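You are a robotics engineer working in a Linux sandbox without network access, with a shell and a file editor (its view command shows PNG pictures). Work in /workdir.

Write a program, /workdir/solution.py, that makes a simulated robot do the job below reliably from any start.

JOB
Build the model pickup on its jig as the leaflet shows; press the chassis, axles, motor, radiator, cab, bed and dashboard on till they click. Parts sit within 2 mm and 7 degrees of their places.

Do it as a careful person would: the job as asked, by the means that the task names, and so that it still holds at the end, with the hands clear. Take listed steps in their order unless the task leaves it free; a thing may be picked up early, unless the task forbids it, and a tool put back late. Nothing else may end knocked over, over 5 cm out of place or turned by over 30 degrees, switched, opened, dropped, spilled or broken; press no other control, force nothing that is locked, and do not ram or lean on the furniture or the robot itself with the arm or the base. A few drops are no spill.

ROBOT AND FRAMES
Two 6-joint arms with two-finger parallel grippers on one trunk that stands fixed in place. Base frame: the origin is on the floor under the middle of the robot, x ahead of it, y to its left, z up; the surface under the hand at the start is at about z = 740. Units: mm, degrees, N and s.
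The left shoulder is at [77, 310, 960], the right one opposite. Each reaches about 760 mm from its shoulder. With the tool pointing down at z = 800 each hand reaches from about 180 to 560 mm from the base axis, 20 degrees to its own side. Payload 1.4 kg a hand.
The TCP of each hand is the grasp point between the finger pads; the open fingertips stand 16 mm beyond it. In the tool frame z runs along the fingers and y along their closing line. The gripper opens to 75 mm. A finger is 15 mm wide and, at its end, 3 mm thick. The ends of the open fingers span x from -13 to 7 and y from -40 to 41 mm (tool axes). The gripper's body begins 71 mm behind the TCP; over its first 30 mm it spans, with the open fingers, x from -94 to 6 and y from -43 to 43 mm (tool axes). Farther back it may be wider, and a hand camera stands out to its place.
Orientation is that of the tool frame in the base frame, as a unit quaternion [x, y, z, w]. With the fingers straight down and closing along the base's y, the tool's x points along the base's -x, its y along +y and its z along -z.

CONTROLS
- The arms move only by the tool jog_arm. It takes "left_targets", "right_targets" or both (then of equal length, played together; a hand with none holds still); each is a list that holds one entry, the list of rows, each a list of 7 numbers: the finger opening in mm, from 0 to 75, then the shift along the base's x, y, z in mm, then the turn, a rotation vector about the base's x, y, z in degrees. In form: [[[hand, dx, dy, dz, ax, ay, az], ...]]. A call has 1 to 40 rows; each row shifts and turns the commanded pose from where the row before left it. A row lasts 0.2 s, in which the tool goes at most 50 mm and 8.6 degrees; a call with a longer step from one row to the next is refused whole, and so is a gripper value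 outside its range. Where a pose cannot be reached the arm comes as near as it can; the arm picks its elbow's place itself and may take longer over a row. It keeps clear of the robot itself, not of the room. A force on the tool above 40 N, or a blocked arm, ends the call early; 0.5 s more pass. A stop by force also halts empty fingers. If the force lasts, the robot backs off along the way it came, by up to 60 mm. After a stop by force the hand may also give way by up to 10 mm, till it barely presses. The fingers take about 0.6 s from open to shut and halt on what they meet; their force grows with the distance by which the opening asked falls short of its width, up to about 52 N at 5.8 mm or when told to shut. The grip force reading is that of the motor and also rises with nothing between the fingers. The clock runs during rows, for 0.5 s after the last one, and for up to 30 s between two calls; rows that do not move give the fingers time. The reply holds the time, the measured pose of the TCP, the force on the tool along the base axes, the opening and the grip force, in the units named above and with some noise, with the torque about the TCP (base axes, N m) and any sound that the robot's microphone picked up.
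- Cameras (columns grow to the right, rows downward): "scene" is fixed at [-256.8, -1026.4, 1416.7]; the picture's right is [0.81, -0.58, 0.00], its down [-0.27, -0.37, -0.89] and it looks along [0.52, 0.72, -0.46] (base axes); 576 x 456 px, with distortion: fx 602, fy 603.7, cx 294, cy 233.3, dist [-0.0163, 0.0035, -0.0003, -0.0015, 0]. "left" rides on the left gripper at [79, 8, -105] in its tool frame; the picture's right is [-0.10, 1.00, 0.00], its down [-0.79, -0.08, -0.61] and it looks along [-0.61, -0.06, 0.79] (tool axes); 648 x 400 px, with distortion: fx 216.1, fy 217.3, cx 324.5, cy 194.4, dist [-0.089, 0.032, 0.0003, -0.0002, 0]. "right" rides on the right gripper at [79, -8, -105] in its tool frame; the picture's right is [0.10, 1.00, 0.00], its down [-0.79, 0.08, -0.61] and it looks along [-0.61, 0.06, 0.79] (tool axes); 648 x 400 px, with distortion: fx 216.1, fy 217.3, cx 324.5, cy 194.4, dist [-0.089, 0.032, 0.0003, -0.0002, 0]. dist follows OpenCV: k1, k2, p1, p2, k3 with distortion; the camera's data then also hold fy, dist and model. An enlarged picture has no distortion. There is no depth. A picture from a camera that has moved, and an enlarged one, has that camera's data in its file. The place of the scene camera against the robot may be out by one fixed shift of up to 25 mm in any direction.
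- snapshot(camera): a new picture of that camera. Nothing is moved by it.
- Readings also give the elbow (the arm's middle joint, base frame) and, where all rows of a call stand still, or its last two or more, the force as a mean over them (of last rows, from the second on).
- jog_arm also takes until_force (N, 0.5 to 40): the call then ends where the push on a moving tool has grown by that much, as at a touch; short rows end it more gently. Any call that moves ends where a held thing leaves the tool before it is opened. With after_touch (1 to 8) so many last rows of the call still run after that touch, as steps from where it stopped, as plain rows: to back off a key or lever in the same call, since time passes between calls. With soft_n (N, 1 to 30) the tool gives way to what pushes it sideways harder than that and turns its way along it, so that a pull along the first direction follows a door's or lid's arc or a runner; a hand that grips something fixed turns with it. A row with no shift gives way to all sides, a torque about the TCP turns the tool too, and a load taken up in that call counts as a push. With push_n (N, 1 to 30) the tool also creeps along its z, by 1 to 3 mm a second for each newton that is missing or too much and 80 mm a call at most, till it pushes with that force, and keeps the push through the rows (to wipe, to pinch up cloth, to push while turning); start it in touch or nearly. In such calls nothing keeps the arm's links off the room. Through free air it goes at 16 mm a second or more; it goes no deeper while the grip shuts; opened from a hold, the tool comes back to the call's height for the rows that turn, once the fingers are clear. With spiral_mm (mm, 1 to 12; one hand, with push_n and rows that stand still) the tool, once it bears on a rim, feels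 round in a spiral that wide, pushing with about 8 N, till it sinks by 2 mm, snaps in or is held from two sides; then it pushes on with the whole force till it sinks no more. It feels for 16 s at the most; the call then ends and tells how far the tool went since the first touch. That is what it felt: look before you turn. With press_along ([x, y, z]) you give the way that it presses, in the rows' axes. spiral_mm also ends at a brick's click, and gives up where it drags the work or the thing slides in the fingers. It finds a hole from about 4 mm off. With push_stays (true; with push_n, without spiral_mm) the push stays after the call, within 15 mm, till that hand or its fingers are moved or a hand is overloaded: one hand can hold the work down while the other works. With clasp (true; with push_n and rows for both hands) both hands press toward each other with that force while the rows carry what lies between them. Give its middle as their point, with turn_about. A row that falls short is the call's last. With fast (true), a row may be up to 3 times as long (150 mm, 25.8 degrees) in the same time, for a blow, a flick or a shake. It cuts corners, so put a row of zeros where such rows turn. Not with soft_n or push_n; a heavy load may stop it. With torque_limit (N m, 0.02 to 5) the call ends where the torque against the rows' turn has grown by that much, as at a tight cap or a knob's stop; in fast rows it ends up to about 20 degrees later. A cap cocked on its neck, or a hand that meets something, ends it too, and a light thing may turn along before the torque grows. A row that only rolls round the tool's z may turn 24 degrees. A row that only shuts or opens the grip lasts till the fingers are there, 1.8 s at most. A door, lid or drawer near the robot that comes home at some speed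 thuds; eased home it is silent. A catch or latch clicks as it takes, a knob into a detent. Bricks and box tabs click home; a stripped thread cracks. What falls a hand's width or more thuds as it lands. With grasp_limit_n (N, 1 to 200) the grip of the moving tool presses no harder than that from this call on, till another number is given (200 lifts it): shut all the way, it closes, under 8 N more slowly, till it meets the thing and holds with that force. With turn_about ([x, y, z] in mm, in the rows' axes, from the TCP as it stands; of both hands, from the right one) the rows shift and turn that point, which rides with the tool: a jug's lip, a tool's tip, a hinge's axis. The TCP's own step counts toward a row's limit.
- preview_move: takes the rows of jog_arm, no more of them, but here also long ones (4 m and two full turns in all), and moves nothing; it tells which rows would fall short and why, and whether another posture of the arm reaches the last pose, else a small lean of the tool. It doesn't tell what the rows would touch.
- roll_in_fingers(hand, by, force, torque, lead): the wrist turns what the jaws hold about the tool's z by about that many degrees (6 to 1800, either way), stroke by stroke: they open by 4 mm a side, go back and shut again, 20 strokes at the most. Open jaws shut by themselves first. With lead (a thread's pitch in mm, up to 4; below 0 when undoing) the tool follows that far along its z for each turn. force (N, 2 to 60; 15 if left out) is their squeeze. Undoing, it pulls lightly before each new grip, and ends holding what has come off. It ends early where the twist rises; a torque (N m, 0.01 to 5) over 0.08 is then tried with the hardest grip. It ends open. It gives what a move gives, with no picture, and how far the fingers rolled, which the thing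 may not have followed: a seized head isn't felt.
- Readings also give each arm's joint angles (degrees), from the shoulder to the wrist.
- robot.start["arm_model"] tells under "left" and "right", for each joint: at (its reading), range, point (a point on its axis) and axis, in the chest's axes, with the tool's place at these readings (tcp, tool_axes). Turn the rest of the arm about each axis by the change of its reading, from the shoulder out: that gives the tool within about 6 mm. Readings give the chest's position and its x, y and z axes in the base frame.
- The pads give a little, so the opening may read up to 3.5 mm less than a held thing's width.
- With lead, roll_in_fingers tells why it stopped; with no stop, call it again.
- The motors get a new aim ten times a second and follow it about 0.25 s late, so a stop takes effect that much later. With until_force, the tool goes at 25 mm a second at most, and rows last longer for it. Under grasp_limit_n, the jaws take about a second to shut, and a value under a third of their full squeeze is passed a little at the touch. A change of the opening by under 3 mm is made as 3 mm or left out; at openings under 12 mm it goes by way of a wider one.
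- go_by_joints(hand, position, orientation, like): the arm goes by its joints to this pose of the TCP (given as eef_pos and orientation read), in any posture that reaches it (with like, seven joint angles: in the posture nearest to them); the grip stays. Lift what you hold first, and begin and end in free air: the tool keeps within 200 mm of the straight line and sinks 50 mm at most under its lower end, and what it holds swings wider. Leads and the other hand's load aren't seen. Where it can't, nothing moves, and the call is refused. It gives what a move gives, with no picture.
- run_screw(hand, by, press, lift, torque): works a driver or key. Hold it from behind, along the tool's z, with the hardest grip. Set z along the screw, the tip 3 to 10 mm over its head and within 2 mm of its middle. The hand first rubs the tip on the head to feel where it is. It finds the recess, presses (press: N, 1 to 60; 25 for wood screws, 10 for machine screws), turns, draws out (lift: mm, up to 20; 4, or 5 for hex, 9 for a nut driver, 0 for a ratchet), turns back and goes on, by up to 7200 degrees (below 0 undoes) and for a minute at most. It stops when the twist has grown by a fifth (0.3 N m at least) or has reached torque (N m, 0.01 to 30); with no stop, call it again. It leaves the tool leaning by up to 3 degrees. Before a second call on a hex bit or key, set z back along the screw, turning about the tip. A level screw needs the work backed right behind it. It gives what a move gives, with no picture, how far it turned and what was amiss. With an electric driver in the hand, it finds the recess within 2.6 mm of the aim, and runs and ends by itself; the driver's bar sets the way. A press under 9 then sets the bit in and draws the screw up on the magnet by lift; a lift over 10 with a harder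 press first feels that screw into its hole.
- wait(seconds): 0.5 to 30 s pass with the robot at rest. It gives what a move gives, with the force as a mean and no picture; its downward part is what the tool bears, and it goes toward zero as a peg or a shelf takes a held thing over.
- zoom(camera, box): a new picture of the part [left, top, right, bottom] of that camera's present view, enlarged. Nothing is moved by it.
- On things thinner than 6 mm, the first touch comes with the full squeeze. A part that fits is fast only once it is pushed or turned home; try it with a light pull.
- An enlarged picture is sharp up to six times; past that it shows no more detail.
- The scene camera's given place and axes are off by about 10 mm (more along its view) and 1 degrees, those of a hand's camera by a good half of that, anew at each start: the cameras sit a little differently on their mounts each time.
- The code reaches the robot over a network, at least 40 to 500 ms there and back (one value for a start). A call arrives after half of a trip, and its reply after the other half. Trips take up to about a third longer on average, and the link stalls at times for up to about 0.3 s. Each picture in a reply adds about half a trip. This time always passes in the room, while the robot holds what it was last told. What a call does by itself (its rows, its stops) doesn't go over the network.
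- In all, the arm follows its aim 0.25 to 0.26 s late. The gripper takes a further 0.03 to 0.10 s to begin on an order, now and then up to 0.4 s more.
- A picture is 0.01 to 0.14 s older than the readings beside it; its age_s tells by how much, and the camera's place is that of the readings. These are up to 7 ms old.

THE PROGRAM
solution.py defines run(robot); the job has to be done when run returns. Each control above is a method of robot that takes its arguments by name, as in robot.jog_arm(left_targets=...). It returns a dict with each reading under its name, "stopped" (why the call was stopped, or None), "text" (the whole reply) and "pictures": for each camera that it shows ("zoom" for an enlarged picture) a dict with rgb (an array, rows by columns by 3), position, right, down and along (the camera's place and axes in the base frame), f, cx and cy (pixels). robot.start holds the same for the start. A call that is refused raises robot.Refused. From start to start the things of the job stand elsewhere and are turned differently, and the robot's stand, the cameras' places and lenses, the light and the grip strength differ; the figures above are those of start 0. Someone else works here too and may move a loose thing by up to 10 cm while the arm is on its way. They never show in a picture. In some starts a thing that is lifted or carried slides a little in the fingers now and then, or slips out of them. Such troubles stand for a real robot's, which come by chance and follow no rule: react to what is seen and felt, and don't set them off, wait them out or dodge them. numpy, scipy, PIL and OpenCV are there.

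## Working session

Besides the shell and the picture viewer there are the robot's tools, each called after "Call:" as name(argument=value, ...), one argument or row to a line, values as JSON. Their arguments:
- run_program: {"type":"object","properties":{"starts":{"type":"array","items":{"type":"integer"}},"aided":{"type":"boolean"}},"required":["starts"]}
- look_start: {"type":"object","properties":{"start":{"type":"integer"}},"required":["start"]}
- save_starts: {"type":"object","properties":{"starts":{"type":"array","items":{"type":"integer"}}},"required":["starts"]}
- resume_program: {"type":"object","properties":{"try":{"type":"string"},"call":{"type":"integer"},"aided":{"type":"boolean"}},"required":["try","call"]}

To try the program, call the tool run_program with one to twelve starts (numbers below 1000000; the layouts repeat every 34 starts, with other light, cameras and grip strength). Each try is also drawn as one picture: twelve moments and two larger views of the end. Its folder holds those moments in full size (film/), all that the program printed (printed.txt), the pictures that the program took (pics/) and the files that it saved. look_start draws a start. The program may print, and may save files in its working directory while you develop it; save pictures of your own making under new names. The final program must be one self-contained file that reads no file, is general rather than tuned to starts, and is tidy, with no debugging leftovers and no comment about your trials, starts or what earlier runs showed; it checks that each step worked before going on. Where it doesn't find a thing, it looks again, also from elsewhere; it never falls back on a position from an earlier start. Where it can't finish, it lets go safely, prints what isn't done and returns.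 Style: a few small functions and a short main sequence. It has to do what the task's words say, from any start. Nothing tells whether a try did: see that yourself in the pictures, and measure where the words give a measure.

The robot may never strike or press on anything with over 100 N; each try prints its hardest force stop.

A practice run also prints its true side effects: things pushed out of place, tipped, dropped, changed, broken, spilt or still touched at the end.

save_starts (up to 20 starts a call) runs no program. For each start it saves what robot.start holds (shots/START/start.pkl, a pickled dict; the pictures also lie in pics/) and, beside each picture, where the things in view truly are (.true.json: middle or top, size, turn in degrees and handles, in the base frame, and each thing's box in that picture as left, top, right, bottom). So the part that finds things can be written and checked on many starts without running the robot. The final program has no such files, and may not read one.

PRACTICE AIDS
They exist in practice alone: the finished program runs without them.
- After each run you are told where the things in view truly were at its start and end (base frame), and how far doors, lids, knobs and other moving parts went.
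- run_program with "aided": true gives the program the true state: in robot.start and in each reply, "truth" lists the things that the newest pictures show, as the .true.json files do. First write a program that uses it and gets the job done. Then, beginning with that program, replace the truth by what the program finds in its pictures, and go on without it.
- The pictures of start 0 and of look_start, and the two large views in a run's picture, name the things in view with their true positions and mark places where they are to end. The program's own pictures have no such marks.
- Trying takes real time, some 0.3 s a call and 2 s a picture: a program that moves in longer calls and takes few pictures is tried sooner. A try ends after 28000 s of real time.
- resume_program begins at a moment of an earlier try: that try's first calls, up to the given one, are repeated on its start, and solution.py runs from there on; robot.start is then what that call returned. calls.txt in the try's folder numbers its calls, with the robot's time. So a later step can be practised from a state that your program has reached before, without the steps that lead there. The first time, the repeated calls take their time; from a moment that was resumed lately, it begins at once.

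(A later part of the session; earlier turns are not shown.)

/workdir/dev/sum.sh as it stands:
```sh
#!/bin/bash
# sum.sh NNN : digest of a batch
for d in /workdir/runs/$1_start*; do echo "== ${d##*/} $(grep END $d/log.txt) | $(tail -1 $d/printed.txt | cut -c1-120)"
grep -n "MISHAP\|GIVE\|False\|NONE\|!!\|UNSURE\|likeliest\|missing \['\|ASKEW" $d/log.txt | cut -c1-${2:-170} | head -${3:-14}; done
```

Call:
run_program(
  starts=[35,36,41,42,37,39],
)

```text
start 35: the program ran to its end; ended at 2452 s after 1699 calls; force stops 0; side effects: none; picture: runs/044_start35/film.png
truly, at the start (base frame, mm): chrome truck bumper middle [592.0, 331.0, 752.0], turned -147.0 degrees; whitewall wheel middle [434.0, 261.0, 773.0], turned -90.0 degrees; whitewall wheel middle [480.0, 261.0, 773.0], turned -90.0 degrees; chrome truck bumper middle [346.0, 230.0, 754.0], turned -90.0 degrees; whitewall wheel middle [526.0, 261.0, 773.0], turned -90.0 degrees; whitewall wheel middle [572.0, 261.0, 773.0], turned -90.0 degrees; tan bucket seat middle [292.0, -126.0, 763.0], turned 74.0 degrees; tan bucket seat middle [350.0, -254.0, 763.0], turned 164.0 degrees; chrome windshield middle [483.0, -232.0, 761.0], turned 49.0 degrees; chrome roll bar middle [399.0, -324.0, 769.0], turned 73.0 degrees; white fuel tank middle [388.0, -391.0, 760.0], turned 14.0 degrees; black chassis middle [373.0, -40.0, 754.0], turned -90.0 degrees; gray axle middle [423.0, 156.0, 751.0], turned 71.0 degrees; gray axle middle [541.0, 203.0, 751.0], turned -81.0 degrees; yellow truck motor middle [297.0, 29.0, 765.0], turned 37.0 degrees; chrome radiator shell middle [299.0, 109.0, 753.0], turned 107.0 degrees
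truly, at the end (base frame, mm): chrome truck bumper middle [504.0, -158.0, 796.0], turned 89.0 degrees; whitewall wheel middle [461.0, -127.0, 793.0], turned -91.0 degrees; whitewall wheel middle [461.0, 58.0, 793.0], turned -90.0 degrees; chrome truck bumper middle [503.0, 79.0, 796.0], turned -90.0 degrees; whitewall wheel middle [546.0, 58.0, 793.0], turned -90.0 degrees; whitewall wheel middle [546.0, -128.0, 793.0], turned -91.0 degrees; tan bucket seat middle [490.0, -68.0, 815.0], turned -90.0 degrees; tan bucket seat middle [517.0, -68.0, 815.0], turned -91.0 degrees; chrome windshield middle [503.0, -29.0, 842.0], turned 89.0 degrees; chrome roll bar middle [503.0, -101.0, 828.0], turned 90.0 degrees; white fuel tank middle [503.0, -130.0, 818.0], turned -90.0 degrees; black chassis middle [504.0, -40.0, 786.0], turned -90.0 degrees; gray axle middle [503.0, 58.0, 793.0], turned 90.0 degrees; gray axle middle [504.0, -128.0, 793.0], turned -91.0 degrees; yellow truck motor middle [503.0, 7.0, 807.0], turned -90.0 degrees; chrome radiator shell middle [503.0, 41.0, 809.0], turned -90.0 degrees
seat: it does not go onto its pegs
The pickup is built.

start 36: the program ran to its end; ended at 2829 s after 2255 calls; force stops 0; side effects: none; picture: runs/044_start36/film.png
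truly, at the start (base frame, mm): chrome truck bumper middle [531.0, 391.0, 751.0], turned -41.0 degrees; whitewall wheel middle [484.0, 311.0, 773.0], turned -90.0 degrees; whitewall wheel middle [530.0, 311.0, 773.0], turned -90.0 degrees; chrome truck bumper middle [429.0, 187.0, 754.0], turned -74.0 degrees; whitewall wheel middle [576.0, 311.0, 773.0], turned -90.0 degrees; whitewall wheel middle [622.0, 311.0, 773.0], turned -90.0 degrees; tan bucket seat middle [375.0, -108.0, 763.0], turned -178.0 degrees; tan bucket seat middle [695.0, -246.0, 763.0], turned 78.0 degrees; chrome windshield middle [423.0, -240.0, 761.0], turned -90.0 degrees; chrome roll bar middle [321.0, -156.0, 763.0], turned 5.0 degrees; white fuel tank middle [653.0, -333.0, 760.0], turned 140.0 degrees; black chassis middle [454.0, 6.0, 754.0], turned -90.0 degrees; gray axle middle [407.0, 68.0, 751.0], turned -178.0 degrees; gray axle middle [702.0, 262.0, 751.0], turned -94.0 degrees; yellow truck motor middle [332.0, 51.0, 764.0], turned -175.0 degrees; chrome radiator shell middle [553.0, 132.0, 753.0], turned -79.0 degrees
truly, at the end (base frame, mm): chrome truck bumper middle [551.0, -109.0, 796.0], turned 89.0 degrees; whitewall wheel middle [509.0, -78.0, 793.0], turned -91.0 degrees; whitewall wheel middle [510.0, 108.0, 793.0], turned -91.0 degrees; chrome truck bumper middle [553.0, 128.0, 796.0], turned -91.0 degrees; whitewall wheel middle [596.0, 107.0, 793.0], turned -91.0 degrees; whitewall wheel middle [593.0, -79.0, 793.0], turned -91.0 degrees; tan bucket seat middle [538.0, -19.0, 815.0], turned -91.0 degrees; tan bucket seat middle [565.0, -19.0, 815.0], turned -90.0 degrees; chrome windshield middle [552.0, 21.0, 842.0], turned 89.0 degrees; chrome roll bar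 middle [552.0, -51.0, 828.0], turned -91.0 degrees; white fuel tank middle [551.0, -80.0, 818.0], turned -91.0 degrees; black chassis middle [552.0, 10.0, 786.0], turned -91.0 degrees; gray axle middle [553.0, 108.0, 793.0], turned -91.0 degrees; gray axle middle [551.0, -78.0, 793.0], turned -91.0 degrees; yellow truck motor middle [552.0, 57.0, 807.0], turned -90.0 degrees; chrome radiator shell middle [553.0, 91.0, 809.0], turned -91.0 degrees
wheel: the jig has moved
wheel: the arm has no free way
windshield: it is not in its place
The pickup is built.

start 41: the program ran to its end; ended at 1107 s after 811 calls; force stops 0; side effects: none; picture: runs/044_start41/film.png
truly, at the start (base frame, mm): chrome truck bumper middle [325.0, 237.0, 751.0], turned 12.0 degrees; whitewall wheel middle [484.0, 261.0, 773.0], turned -90.0 degrees; whitewall wheel middle [530.0, 261.0, 773.0], turned -90.0 degrees; chrome truck bumper middle [350.0, 35.0, 754.0], turned 164.0 degrees; whitewall wheel middle [576.0, 261.0, 773.0], turned -90.0 degrees; whitewall wheel middle [622.0, 261.0, 773.0], turned -90.0 degrees; tan bucket seat middle [494.0, 1.0, 763.0], turned 91.0 degrees; tan bucket seat middle [589.0, -226.0, 763.0], turned -50.0 degrees; chrome windshield middle [309.0, -181.0, 743.0], turned -11.0 degrees; chrome roll bar middle [465.0, -343.0, 769.0], turned 151.0 degrees; white fuel tank middle [341.0, -362.0, 760.0], turned -34.0 degrees; black chassis middle [423.0, -40.0, 754.0], turned -90.0 degrees; gray axle middle [556.0, 121.0, 751.0], turned 85.0 degrees; gray axle middle [593.0, 199.0, 751.0], turned 105.0 degrees; yellow truck motor middle [478.0, 197.0, 765.0], turned 89.0 degrees; chrome radiator shell middle [434.0, 128.0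, 753.0], turned -92.0 degrees
truly, at the end (base frame, mm): whitewall wheel middle [461.0, -123.0, 754.0], turned -123.0 degrees; whitewall wheel middle [510.0, 59.0, 793.0], turned -92.0 degrees; chrome truck bumper middle [350.0, 35.0, 754.0], turned 164.0 degrees; whitewall wheel middle [594.0, 56.0, 793.0], turned -92.0 degrees; whitewall wheel middle [373.0, -86.0, 769.0], turned -89.0 degrees; tan bucket seat middle [494.0, 1.0, 763.0], turned 91.0 degrees; tan bucket seat middle [589.0, -226.0, 763.0], turned -50.0 degrees; chrome windshield middle [309.0, -181.0, 743.0], turned -11.0 degrees; chrome roll bar middle [465.0, -343.0, 769.0], turned 151.0 degrees; white fuel tank middle [341.0, -362.0, 760.0], turned -34.0 degrees; black chassis middle [549.0, -41.0, 786.0], turned -92.0 degrees; gray axle middle [552.0, 57.0, 793.0], turned 88.0 degrees; gray axle middle [546.0, -129.0, 793.0], turned 88.0 degrees; yellow truck motor middle [478.0, 197.0, 765.0], turned 89.0 degrees; chrome radiator shell middle [434.0, 128.0, 753.0], turned -92.0 degrees; red truck cab middle [671.0, -306.0, 763.0], turned 5.0 degrees
solution.py:1880: RuntimeWarning: divide by zero encountered in divide
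  costs = np.where(fall < 7, (60 * fall + 4 * tilt) / steadiness + 20 * tools[..., 2, 1] ** 2, np.inf)
solution.py:1880: RuntimeWarning: invalid value encountered in divide
  costs = np.where(fall < 7, (60 * fall + 4 * tilt) / steadiness + 20 * tools[..., 2, 1] ** 2, np.inf)
wheel: it does not go onto its pegs
wheel: the arm has no free way
wheel: the arm has no free way
wheel: the arm has no free way
wheel: the arm has no free way
Not built in: wheel, motor, radiator, cab, seat, seat, dashboard, windshield, bed, tank, roll bar, bumper, bumper.
The pickup is not built: the arm has no free way.

start 42: the program ran to its end; ended at 2535 s after 1878 calls; force stops 0; side effects: none; picture: runs/044_start42/film.png
truly, at the start (base frame, mm): chrome truck bumper middle [349.0, 362.0, 754.0], turned -130.0 degrees; whitewall wheel middle [434.0, 311.0, 773.0], turned -90.0 degrees; whitewall wheel middle [480.0, 311.0, 773.0], turned -90.0 degrees; chrome truck bumper middle [436.0, 112.0, 754.0], turned 12.0 degrees; whitewall wheel middle [526.0, 311.0, 773.0], turned -90.0 degrees; whitewall wheel middle [572.0, 311.0, 773.0], turned -90.0 degrees; tan bucket seat middle [260.0, -51.0, 752.0], turned -161.0 degrees; tan bucket seat middle [586.0, -34.0, 763.0], turned 53.0 degrees; chrome windshield middle [307.0, -238.0, 761.0], turned 57.0 degrees; chrome roll bar middle [630.0, -293.0, 769.0], turned 148.0 degrees; white fuel tank middle [513.0, -330.0, 760.0], turned -137.0 degrees; black chassis middle [373.0, 10.0, 754.0], turned -90.0 degrees; gray axle middle [582.0, 108.0, 751.0], turned 176.0 degrees; gray axle middle [516.0, 208.0, 751.0], turned 59.0 degrees; yellow truck motor middle [397.0, 213.0, 765.0], turned -157.0 degrees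; chrome radiator shell middle [317.0, 181.0, 753.0], turned 119.0 degrees
truly, at the end (base frame, mm): chrome truck bumper middle [503.0, -109.0, 796.0], turned 90.0 degrees; whitewall wheel middle [461.0, -78.0, 793.0], turned -90.0 degrees; whitewall wheel middle [461.0, 108.0, 793.0], turned -90.0 degrees; chrome truck bumper middle [503.0, 129.0, 796.0], turned -90.0 degrees; whitewall wheel middle [546.0, 108.0, 793.0], turned -90.0 degrees; whitewall wheel middle [546.0, -78.0, 793.0], turned -90.0 degrees; tan bucket seat middle [516.0, -19.0, 815.0], turned -90.0 degrees; tan bucket seat middle [489.0, -19.0, 815.0], turned -90.0 degrees; chrome windshield middle [503.0, 21.0, 842.0], turned 91.0 degrees; chrome roll bar middle [503.0, -51.0, 828.0], turned -90.0 degrees; white fuel tank middle [503.0, -80.0, 818.0], turned -90.0 degrees; black chassis middle [503.0, 10.0, 786.0], turned -90.0 degrees; gray axle middle [503.0, 108.0, 793.0], turned -90.0 degrees; gray axle middle [503.0, -78.0, 793.0], turned 90.0 degrees; yellow truck motor middle [503.0, 57.0, 807.0], turned -90.0 degrees; chrome radiator shell middle [503.0, 91.0, 809.0], turned -89.0 degrees
wheel: no finger gets at it
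The pickup is built.

start 37: the program ran to its end; ended at 2720 s after 1668 calls; force stops 0; side effects: none; picture: runs/044_start37/film.png
truly, at the start (base frame, mm): chrome truck bumper middle [327.0, 229.0, 754.0], turned -76.0 degrees; whitewall wheel middle [434.0, 211.0, 773.0], turned -90.0 degrees; whitewall wheel middle [480.0, 211.0, 773.0], turned -90.0 degrees; chrome truck bumper middle [336.0, 149.0, 754.0], turned -112.0 degrees; whitewall wheel middle [526.0, 211.0, 773.0], turned -90.0 degrees; whitewall wheel middle [572.0, 211.0, 773.0], turned -90.0 degrees; tan bucket seat middle [478.0, -353.0, 763.0], turned -17.0 degrees; tan bucket seat middle [430.0, -196.0, 763.0], turned 121.0 degrees; chrome windshield middle [346.0, -266.0, 761.0], turned -108.0 degrees; chrome roll bar middle [541.0, -417.0, 769.0], turned -3.0 degrees; white fuel tank middle [629.0, -398.0, 760.0], turned 100.0 degrees; black chassis middle [290.0, -42.0, 754.0], turned -90.0 degrees; gray axle middle [604.0, 157.0, 751.0], turned -89.0 degrees; gray axle middle [572.0, 9.0, 751.0], turned 2.0 degrees; yellow truck motor middle [395.0, -127.0, 765.0], turned -103.0 degrees; chrome radiator shell middle [390.0, 13.0, 753.0], turned -25.0 degrees
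truly, at the end (base frame, mm): chrome truck bumper middle [499.0, -209.0, 796.0], turned 89.0 degrees; whitewall wheel middle [457.0, -178.0, 793.0], turned -91.0 degrees; whitewall wheel middle [460.0, 8.0, 793.0], turned -91.0 degrees; chrome truck bumper middle [503.0, 28.0, 796.0], turned -91.0 degrees; whitewall wheel middle [545.0, 7.0, 793.0], turned -92.0 degrees; whitewall wheel middle [541.0, -179.0, 793.0], turned -91.0 degrees; tan bucket seat middle [514.0, -119.0, 815.0], turned -91.0 degrees; tan bucket seat middle [487.0, -119.0, 815.0], turned -91.0 degrees; chrome windshield middle [501.0, -79.0, 842.0], turned -91.0 degrees; chrome roll bar middle [499.0, -151.0, 828.0], turned 89.0 degrees; white fuel tank middle [499.0, -180.0, 818.0], turned 89.0 degrees; black chassis middle [501.0, -90.0, 786.0], turned -91.0 degrees; gray axle middle [499.0, -178.0, 793.0], turned 89.0 degrees; gray axle middle [503.0, 8.0, 793.0], turned 89.0 degrees; yellow truck motor middle [502.0, -43.0, 807.0], turned -91.0 degrees; chrome radiator shell middle [502.0, -9.0, 809.0], turned -90.0 degrees
solution.py:1880: RuntimeWarning: divide by zero encountered in divide
  costs = np.where(fall < 7, (60 * fall + 4 * tilt) / steadiness + 20 * tools[..., 2, 1] ** 2, np.inf)
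solution.py:1880: RuntimeWarning: invalid value encountered in divide
  costs = np.where(fall < 7, (60 * fall + 4 * tilt) / steadiness + 20 * tools[..., 2, 1] ** 2, np.inf)
wheel: the jig has moved
bumper: the fingers met something
The pickup is built.

start 39: the program ran to its end; ended at 2728 s after 1599 calls; force stops 0; side effects: none; picture: runs/044_start39/film.png
truly, at the start (base frame, mm): chrome truck bumper middle [297.0, 219.0, 754.0], turned -94.0 degrees; whitewall wheel middle [434.0, 211.0, 773.0], turned -90.0 degrees; whitewall wheel middle [480.0, 211.0, 773.0], turned -90.0 degrees; chrome truck bumper middle [303.0, 21.0, 754.0], turned -119.0 degrees; whitewall wheel middle [526.0, 211.0, 773.0], turned -90.0 degrees; whitewall wheel middle [572.0, 211.0, 773.0], turned -90.0 degrees; tan bucket seat middle [590.0, -181.0, 763.0], turned -88.0 degrees; tan bucket seat middle [434.0, -347.0, 763.0], turned -39.0 degrees; chrome windshield middle [289.0, -294.0, 761.0], turned 158.0 degrees; chrome roll bar middle [304.0, -435.0, 769.0], turned -2.0 degrees; white fuel tank middle [307.0, -372.0, 760.0], turned -105.0 degrees; black chassis middle [416.0, -121.0, 754.0], turned 85.0 degrees; gray axle middle [579.0, -40.0, 751.0], turned -168.0 degrees; gray axle middle [319.0, 142.0, 751.0], turned 89.0 degrees; yellow truck motor middle [559.0, 111.0, 765.0], turned 162.0 degrees; chrome radiator shell middle [370.0, 105.0, 753.0], turned 115.0 degrees
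truly, at the end (base frame, mm): chrome truck bumper middle [503.0, -208.0, 796.0], turned 90.0 degrees; whitewall wheel middle [461.0, -178.0, 793.0], turned -90.0 degrees; whitewall wheel middle [461.0, 8.0, 793.0], turned -90.0 degrees; chrome truck bumper middle [503.0, 28.0, 796.0], turned -90.0 degrees; whitewall wheel middle [546.0, 8.0, 793.0], turned -90.0 degrees; whitewall wheel middle [545.0, -178.0, 793.0], turned -90.0 degrees; tan bucket seat middle [490.0, -119.0, 815.0], turned -90.0 degrees; tan bucket seat middle [517.0, -119.0, 815.0], turned -90.0 degrees; chrome windshield middle [503.0, -79.0, 842.0], turned -90.0 degrees; chrome roll bar middle [503.0, -151.0, 828.0], turned -90.0 degrees; white fuel tank middle [503.0, -180.0, 818.0], turned 90.0 degrees; black chassis middle [503.0, -90.0, 786.0], turned -90.0 degrees; gray axle middle [503.0, 8.0, 793.0], turned -90.0 degrees; gray axle middle [503.0, -178.0, 793.0], turned 90.0 degrees; yellow truck motor middle [503.0, -43.0, 807.0], turned -89.0 degrees; chrome radiator shell middle [503.0, -9.0, 809.0], turned -91.0 degrees
solution.py:1880: RuntimeWarning: divide by zero encountered in divide
  costs = np.where(fall < 7, (60 * fall + 4 * tilt) / steadiness + 20 * tools[..., 2, 1] ** 2, np.inf)
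solution.py:1880: RuntimeWarning: invalid value encountered in divide
  costs = np.where(fall < 7, (60 * fall + 4 * tilt) / steadiness + 20 * tools[..., 2, 1] ** 2, np.inf)
radiator: it has slid in the fingers
The pickup is built.
```

```bash
cd /workdir; dev/sum.sh 044 170 22
```

```text
== 044_start35 END call 1699 clock 2452 real 1465 cpu 186 MB 532 | The pickup is built.
3:    likeliest 4 q0.72 (215,0,18) up1.00 | q0.72 (215,0,18) up1.00 | q0.66 (215,0,18) up1.00 | q0.66 (215,0,18) up1.00
40:  !! 273 jog_arm new stopped in row 6 (left hand): the arm was blocked; the commanded pose is now the measured one
41:  !! 274 jog_arm new stopped in row 27 (left hand): the arm was blocked; the commanded pose is now the measured one
42:  !! 275 jog_arm new stopped in row 26 (left hand): the arm was blocked; the commanded pose is now the measured one
43:  !! 276 jog_arm new stopped in row 25 (left hand): the arm was blocked; the commanded pose is now the measured one
105:  inspect 43 wheel True q0.73 [280.1 302.3  28.2] up1.00 ASKEW [-4.   1.1  1.2 -0.1 -1.3 -0.4] 2 views 9s 
114:    creep enter 7 [-1.1  1.1 -4.1] False
138:    fit 50 enter q0.83 [-1.  -1.2  0.1 -0.2 -0.3 -0. ] UNSURE
190:    creep enter 7 [-1.  -1.  -3.9] False
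252:  MISHAP 926 it does not go onto its pegs ['carry', 'mount']
261:    likeliest 2 q-0.13 (61,-103,17) up1.00 | q-0.14 (62,-103,17) up1.00
262:    likeliest 4 q-0.11 (62,-103,17) up1.00 | q-0.14 (62,-105,18) up1.00 | q-0.69 (115,-168,23) up0.12 | q-0.78 (109,-156,27) up-0.58
263:  inspect 101 seat False q0.67 [  59.6 -103.1   17.6] up1.00  [0. 0. 0. 0. 0. 0.] 4 views 15s 
265:    likeliest 4 q0.69 (121,-168,17) up1.00 | q0.69 (121,-168,17) up1.00 | q0.29 (119,-170,17) up1.00 | q0.31 (122,-167,11) up0.07
283:    likeliest 4 q0.70 (62,-213,17) up1.00 | q0.70 (62,-213,17) up1.00 | q0.34 (64,-213,17) up1.00 | q0.15 (60,-209,4) up-0.67
299:    likeliest 2 q0.56 (134,20,8) up1.00 | q0.56 (134,20,8) up1.00 | q0.31 (125,20,9) up-0.78 | q0.15 (128,20,11) up-0.79
300:    likeliest 4 q0.57 (134,21,8) up1.00 | q0.56 (134,21,8) up1.00 | q0.27 (125,21,9) up-0.78 | q0.21 (129,21,13) up-0.80
327:    likeliest 3 q0.67 (215,11,95) up1.00 | q0.67 (215,11,95) up1.00
328:  inspect 134 windshield True q0.67 [215.5  11.6  95.9] up1.00 ASKEW [  0.3   0.2   0.2  -0.1   0.3 179.1] 3 views 8s 
402:    likeliest 3 q0.76 (215,119,50) up1.00 | q0.64 (215,116,50) up1.00 | q0.12 (224,154,5) up-0.91 | q0.10 (239,122,5) up-0.92
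403:  inspect 164 bumper True q0.76 [215.3 119.2  50.4] up1.00 ASKEW [ 1.  -0.2 -0.  -0.2 -0.1 -0.8] 3 views 13s 
405:  inspect 165 bumper True q0.73 [304.8 371.4   6.3] up0.99 ASKEW [-0.2 -0.   0.3 -1.5  1.5 -0.5] 2 views 11s 
== 044_start36 END call 2255 clock 2829 real 1761 cpu 230 MB 825 | The pickup is built.
3:    likeliest 4 q0.78 (215,0,18) up1.00 | q0.78 (215,0,18) up1.00 | q0.73 (215,0,18) up1.00 | q0.73 (215,0,18) up1.00
12:    fit 5 see_load q0.71 [ 0.7 -1.6 -1.4 -0.8 -0.4  0.1] UNSURE
167:    fit 53 see_load qnan [0. 0. 0. 0. 0. 0.] UNSURE
168:    fit 54 see_truck qnan [ 0.8  1.1 -0.   0.   0.   0.2] at slot [1.2 1.3] UNSURE
181:    fit 55 enter qnan [0. 0. 0. 0. 0. 0.] UNSURE
182:    fit 56 see_load qnan [0. 0. 0. 0. 0. 0.] UNSURE
183:    fit 57 see_truck qnan [ 1.1  1.  -0.  -0.   0.   0. ] at slot [1.1 1.1] UNSURE
196:    fit 58 enter qnan [0. 0. 0. 0. 0. 0.] UNSURE
197:    fit 59 see_load qnan [0. 0. 0. 0. 0. 0.] UNSURE
198:    fit 60 see_truck q0.44 [ 3.6 -0.9 -0.   0.  -0.   1.6] at slot [6.1 0.3] UNSURE
211:    fit 61 enter qnan [0. 0. 0. 0. 0. 0.] UNSURE
212:    fit 62 see_load qnan [0. 0. 0. 0. 0. 0.] UNSURE
213:    fit 63 see_truck q0.44 [ 4.6  2.  -0.   0.  -0.   1.6] at slot [6.9 3.2] UNSURE
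226:    fit 64 enter qnan [0. 0. 0. 0. 0. 0.] UNSURE
227:    fit 65 see_load qnan [0. 0. 0. 0. 0. 0.] UNSURE
228:    fit 66 see_truck q0.33 [ 4.7  0.9 -0.   0.  -0.   1.7] at slot [7.3 2.3] UNSURE
231:  MISHAP 753 the jig has moved ['carry', 'mount', 'see_truck']
240:    likeliest 4 q0.76 (31,239,23) up1.00 | q0.73 (31,239,23) up1.00 | q0.01 (35,237,8) up-0.01 | q-0.02 (35,205,4) up-0.00
256:  inspect 84 motor True q0.65 [-4.9 41.3 18.4] up0.97 ASKEW [ 0.2  0.5  0.4  0.3 -0.2  1. ] 2 views 8s 
515:  inspect 182 bumper True q0.75 [193.  381.3   5.6] up0.99 ASKEW [-0.7  0.4  0.5  1.   0.7 -0.3] 2 views 7s 
550:    likeliest 3 q0.76 (172,98,47) up1.00 | q0.33 (171,89,21) up1.00 | q0.30 (170,106,24) up1.00
551:    likeliest 4 q0.76 (172,98,47) up1.00 | q0.76 (172,98,47) up0.94 | q0.29 (171,89,21) up1.00 | q0.24 (170,105,24) up1.00
== 044_start37 END call 1668 clock 2720 real 1610 cpu 264 MB 818 | The pickup is built.
3:    likeliest 4 q0.78 (215,0,18) up1.00 | q0.78 (215,0,18) up1.00 | q0.71 (215,0,18) up1.00 | q0.71 (215,0,18) up1.00
36:  !! 266 jog_arm new stopped in row 6 (left hand): the arm was blocked; the commanded pose is now the measured one
37:  !! 267 jog_arm new heard: snap | stopped in row 26 (left hand): the arm was blocked; the commanded pose is now the measured one
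154:    fit 55 see_load qnan [0. 0. 0. 0. 0. 0.] UNSURE
155:    fit 56 see_truck qnan [ 0.1 -0.2 -0.  -0.   0.  -1. ] at slot [-1.4 -0.9] UNSURE
160:    fit 58 see_load qnan [0. 0. 0. 0. 0. 0.] UNSURE
161:    fit 59 see_truck q0.35 [ 5.5  1.1 -0.   0.  -0.   2.4] at slot [9.1 2.9] UNSURE
164:  MISHAP 589 the jig has moved ['carry', 'mount', 'see_truck']
173:    likeliest 4 q0.84 (30,-265,8) up-0.01 | q0.84 (30,-265,8) up-0.00 | q0.09 (24,-279,17) up1.00 | q0.06 (10,-251,23) up1.00
180:    fit 72 see_load q0.92 [ 0.5 -0.  -0.1  0.   0.4 -0. ] UNSURE
181:    fit 73 see_truck q0.69 [-2.   0.1 -0.   0.  -0.   0.2] at slot [-1.6  0.2] UNSURE
186:    fit 75 see_load qnan [-0.2  0.  -0.1  0.  -0.2  0. ] UNSURE
187:    fit 76 see_truck q0.60 [-0.8 -0.  -0.   0.  -0.   0.4] at slot [-0.3  0.3] UNSURE
192:    fit 78 see_load qnan [ 0.7  0.1 -0.  -0.1  0.2  0. ] UNSURE
193:    fit 79 see_truck q0.73 [-0.1 -0.3 -0.   0.  -0.   0.6] at slot [0.8 0.2] UNSURE
207:    fit 81 see_load qnan [0. 0. 0. 0. 0. 0.] UNSURE
208:    fit 82 see_truck q0.78 [ 0.2  0.2 -0.1  0.  -0.   0.3] at slot [0.6 0.4] UNSURE
212:    fit 83 see_load q0.96 [ 0.  -0.  -0.   0.  -0.1  0. ] UNSURE
213:    fit 84 see_truck q0.74 [-0.7  0.2 -0.   0.  -0.   0.3] at slot [-0.2  0.5] UNSURE
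220:    likeliest 3 q0.81 (254,-89,47) up1.00 | q0.35 (254,-77,25) up1.00 | q0.28 (256,-98,23) up1.00 | q0.21 (254,-111,25) up1.00
221:    likeliest 4 q0.74 (254,-89,47) up1.00 | q0.74 (254,-89,47) up0.96 | q0.30 (254,-75,25) up1.00 | q0.24 (256,-99,23) up1.00
222:  inspect 88 wheel True q0.74 [254.2 -89.1  47.1] up1.00 ASKEW [ 1.8 -0.7 -0.2 -1.3  0.7 -0.1] 5 views 17s 
== 044_start39 END call 1599 clock 2728 real 1495 cpu 212 MB 815 | The pickup is built.
3:    likeliest 4 q0.78 (215,0,18) up1.00 | q0.78 (215,0,18) up1.00 | q0.71 (215,0,18) up1.00 | q0.71 (215,0,18) up1.00
97:  plan wheel NONE 34.9s
113:    fit 48 see_load q0.80 [ 0.2 -0.1 -0.   0.   0.2 -0.1] UNSURE
114:    fit 49 see_truck q0.59 [-1.   0.3  0.  -0.  -0.   0.8] at slot [0.3 0.9] UNSURE
127:    fit 50 enter q0.81 [-1.7 -0.7 -0.   0.   0.3 -0.2] UNSURE
130:    likeliest 3 q0.71 (257,-87,47) up1.00 | q0.37 (254,-77,23) up1.00 | q0.28 (258,-102,25) up1.00 | q0.25 (271,-94,24) up1.00
131:  inspect 53 wheel True q0.71 [257.2 -87.2  47.1] up1.00 ASKEW [ 0.7  0.  -0.3 -1.4  0.2 -0.3] 3 views 10s 
161:    likeliest 2 q0.54 (91,75,20) up1.00 | q0.54 (91,75,20) up1.00 | q0.38 (91,74,20) up1.00 | q0.38 (91,74,20) up1.00
162:    likeliest 4 q0.62 (91,74,20) up1.00 | q0.62 (91,74,20) up1.00 | q0.61 (91,74,20) up1.00 | q0.35 (91,74,20) up1.00
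188:  MISHAP 842 it has slid in the fingers ['carry', 'mount']
189:    likeliest 2 q0.54 (90,196,19) up1.00 | q0.54 (90,197,19) up1.00 | q0.36 (89,196,21) up1.00 | q0.36 (89,196,21) up1.00
190:    likeliest 4 q0.55 (90,196,20) up1.00 | q0.55 (90,196,20) up1.00 | q0.35 (89,196,21) up1.00 | q0.09 (91,198,7) up-0.01
279:    likeliest 3 q0.70 (214,11,96) up1.00 | q0.70 (214,11,96) up1.00
280:  inspect 115 windshield True q0.70 [214.7  11.1  96.1] up1.00 ASKEW [  -0.    -0.4    0.4    0.6   -0.9 -179.8] 3 views 10s 
282:    likeliest 2 q0.46 (151,-375,11) up-0.99 | q0.40 (148,-376,11) up0.99 | q0.40 (148,-376,11) up0.99 | q0.40 (148,-375,13) up0.99
283:    likeliest 4 q0.71 (151,-375,11) up0.99 | q0.59 (151,-375,11) up0.99 | q0.45 (151,-375,11) up-0.99 | q0.43 (151,-375,11) up-0.99
284:  inspect 116 bed True q0.71 [ 151.2 -375.9   11.4] up0.99 ASKEW [  1.9   2.4   2.2   4.1 -11.2  90.4] 4 views 16s UNSURE
381:    likeliest 3 q0.75 (172,98,47) up1.00 | q0.22 (171,108,26) up1.00 | q0.21 (173,90,21) up1.00 | q0.03 (182,137,9) up-0.00
382:  inspect 161 wheel True q0.75 [172.9  98.3  47.4] up1.00 ASKEW [ 0.2  0.4 -0.1 -2.4  0.7 -0.5] 3 views 21s 
387:    likeliest 3 q0.79 (172,-88,47) up1.00 | q0.34 (174,-76,27) up1.00 | q0.29 (175,-96,25) up1.00 | q0.02 (181,-104,6) up0.00
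388:  inspect 164 wheel True q0.79 [172.5 -88.1  47.5] up1.00 ASKEW [ 0.  -0.2  0.1 -0.8 -0.   0.7] 3 views 13s 
398:    likeliest 3 q0.68 (228,-28,67) up1.00 | q0.19 (261,-35,11) up0.06 | q0.13 (229,-27,67) up1.00 | q0.07 (262,-51,17) up1.00
== 044_start41 END call 811 clock 1107 real 710 cpu 87 MB 544 | The pickup is not built: the arm has no free way.
3:    likeliest 4 q0.69 (215,0,18) up1.00 | q0.69 (215,0,18) up1.00 | q0.62 (215,0,18) up1.00 | q0.62 (215,0,18) up1.00
89:    likeliest 3 q0.76 (171,98,47) up1.00 | q0.27 (171,87,18) up1.00 | q0.15 (167,106,23) up1.00
90:  inspect 28 wheel True q0.76 [171.9  98.5  47.1] up1.00 ASKEW [-1.5  0.2 -0.3  2.8 -0.3 -0.3] 3 views 14s 
137:    fit 48 pick q0.90 [-0.6 -0.4 -1.   0.   0.  -0.3] UNSURE
139:    fit 49 see_load q0.87 [ 2.2  0.1  0.3 -0.3  0.7  0.7] UNSURE
141:    fit 50 see_load qnan [0. 0. 0. 0. 0. 0.] UNSURE
142:    fit 51 see_truck q0.80 [-0.6  0.  -0.   0.  -0.  -0.2] at slot [-0.9 -0.2] UNSURE
191:    fit 61 enter qnan [0. 0. 0. 0. 0. 0.] UNSURE
252:    fit 74 see_load q0.85 [ 1.5 -0.1  0.2  0.  -1.3 -0.1] UNSURE
254:  MISHAP 801 it does not go onto its pegs ['carry', 'mount']
255:  !! 802 jog_arm new left hand out of reach, approached as far as the arm can: row 1 (row 1: the arm would meet the robot's body; short by 31.0 mm and 0.0 degrees)
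256:  !! 803 jog_arm new left hand out of reach, approached as far as the arm can: row 1 (row 1: the arm would meet the robot's body; short by 13.0 mm and 0.0 degrees)
257:  MISHAP 803 the arm has no free way ['find_truck', 'look_over', 'go_and_look', 'travel', 'park', 'travel']
258:  !! 804 jog_arm new left hand out of reach, approached as far as the arm can: row 1 (row 1: the arm would meet the robot's body; short by 37.0 mm and 0.0 degrees)
259:  !! 805 jog_arm new left hand out of reach, approached as far as the arm can: row 1 (row 1: the arm would meet the robot's body; short by 12.0 mm and 0.0 degrees)
260:  MISHAP 805 the arm has no free way ['find_truck', 'look_over', 'go_and_look', 'travel', 'park', 'travel']
261:  !! 806 jog_arm new left hand out of reach, approached as far as the arm can: row 1 (row 1: the arm would meet the robot's body; short by 38.0 mm and 0.0 degrees)
262:  !! 807 jog_arm new left hand out of reach, approached as far as the arm can: row 1 (row 1: the arm would meet the robot's body; short by 12.0 mm and 0.0 degrees)
263:  MISHAP 807 the arm has no free way ['find_truck', 'look_over', 'go_and_look', 'travel', 'park', 'travel']
264:  !! 808 jog_arm new left hand out of reach, approached as far as the arm can: row 1 (row 1: the arm would meet the robot's body; short by 37.0 mm and 0.0 degrees)
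265:  !! 809 jog_arm new left hand out of reach, approached as far as the arm can: row 1 (row 1: the arm would meet the robot's body; short by 13.0 mm and 0.0 degrees)
266:  MISHAP 809 the arm has no free way ['find_truck', 'look_over', 'go_and_look', 'travel', 'park', 'travel']
== 044_start42 END call 1878 clock 2535 real 1577 cpu 233 MB 846 | The pickup is built.
3:    likeliest 4 q0.78 (215,0,18) up1.00 | q0.78 (215,0,18) up1.00 | q0.72 (215,0,18) up1.00 | q0.72 (215,0,18) up1.00
127:    fit 55 enter q0.85 [-0.5 -0.9 -0.4  0.2  0.  -0.3] UNSURE
185:    likeliest 3 q0.72 (214,-13,60) up1.00 | q0.44 (214,-13,60) up1.00
186:  inspect 84 cab True q0.72 [214.9 -13.1  60.7] up1.00 ASKEW [-0.2 -0.5  1.5  0.1 -0.2  0.1] 3 views 10s 
194:    fit 87 see_load q0.82 [-0.   0.3  0.5  0.1 -0.1 -0.3] UNSURE
221:    likeliest 2 q0.52 (-27,-59,5) up0.02 | q0.22 (-27,-59,5) up-0.93 | q0.18 (-24,-59,-7) up-0.72 | q0.18 (-26,-59,4) up-0.03
222:    likeliest 4 q0.47 (-27,-59,5) up0.04 | q0.47 (-27,-59,5) up0.03 | q0.47 (-27,-60,5) up0.04 | q0.13 (-28,-59,7) up-0.94
362:    likeliest 2 q0.57 (60,353,6) up1.00 | q0.56 (60,353,6) up1.00 | q0.46 (58,351,6) up1.00 | q0.45 (58,351,6) up1.00
363:    likeliest 4 q0.59 (61,352,8) up1.00 | q0.59 (61,352,8) up1.00 | q0.47 (59,350,8) up1.00 | q0.49 (61,352,3) up-1.00
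364:  inspect 159 bumper True q0.59 [ 61.4 352.7   8. ] up1.00  [-0.1  0.2  0.3 -0.6  0.3 -0.2] 4 views 19s UNSURE
387:    likeliest 3 q0.78 (171,98,47) up1.00 | q0.25 (170,87,23) up1.00 | q0.20 (169,107,21) up1.00 | q0.07 (171,58,22) up1.00
388:  inspect 171 wheel True q0.78 [171.4  98.4  47.2] up1.00 ASKEW [-1.5  0.4 -0.3 -2.6 -0.3 -0.8] 3 views 15s 
394:    likeliest 3 q0.75 (257,98,47) up1.00 | q0.31 (268,91,16) up1.00 | q0.31 (258,106,22) up1.00 | q0.11 (286,102,17) up1.00
395:  inspect 174 wheel True q0.75 [257.8  98.3  47.3] up1.00 ASKEW [ 0.8  0.3 -0.3  2.3 -0.3 -0.5] 3 views 16s 
397:    likeliest 3 q0.75 (171,-87,47) up1.00 | q0.27 (174,-81,26) up1.00 | q0.20 (174,-96,22) up1.00 | q-0.99 (179,-98,11) up0.01
398:  inspect 175 wheel True q0.75 [171.  -87.9  47.5] up1.00 ASKEW [-2.2  0.1  0.1  2.2  0.   0. ] 3 views 16s 
404:    likeliest 3 q0.73 (258,-87,47) up1.00 | q0.39 (271,-72,22) up1.00 | q-0.05 (262,-125,7) up0.00 | q-0.59 (259,-64,8) up0.00
405:  inspect 178 wheel True q0.73 [258.8 -87.4  47. ] up1.00 ASKEW [ 1.8  0.7 -0.5 -0.4 -0.8  0.1] 3 views 13s 
406:  MISHAP 1784 no finger gets at it ['press_home', 'plan_press']
416:    likeliest 3 q0.74 (215,11,95) up1.00 | q0.73 (215,11,95) up1.00
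417:  inspect 185 windshield True q0.74 [215.4  11.5  95.7] up1.00 ASKEW [   0.3    0.1   -0.1    0.    -0.5 -179.5] 3 views 13s 
419:    likeliest 3 q0.63 (214,-89,73) up1.00 | q0.63 (214,-89,73) up1.00
```

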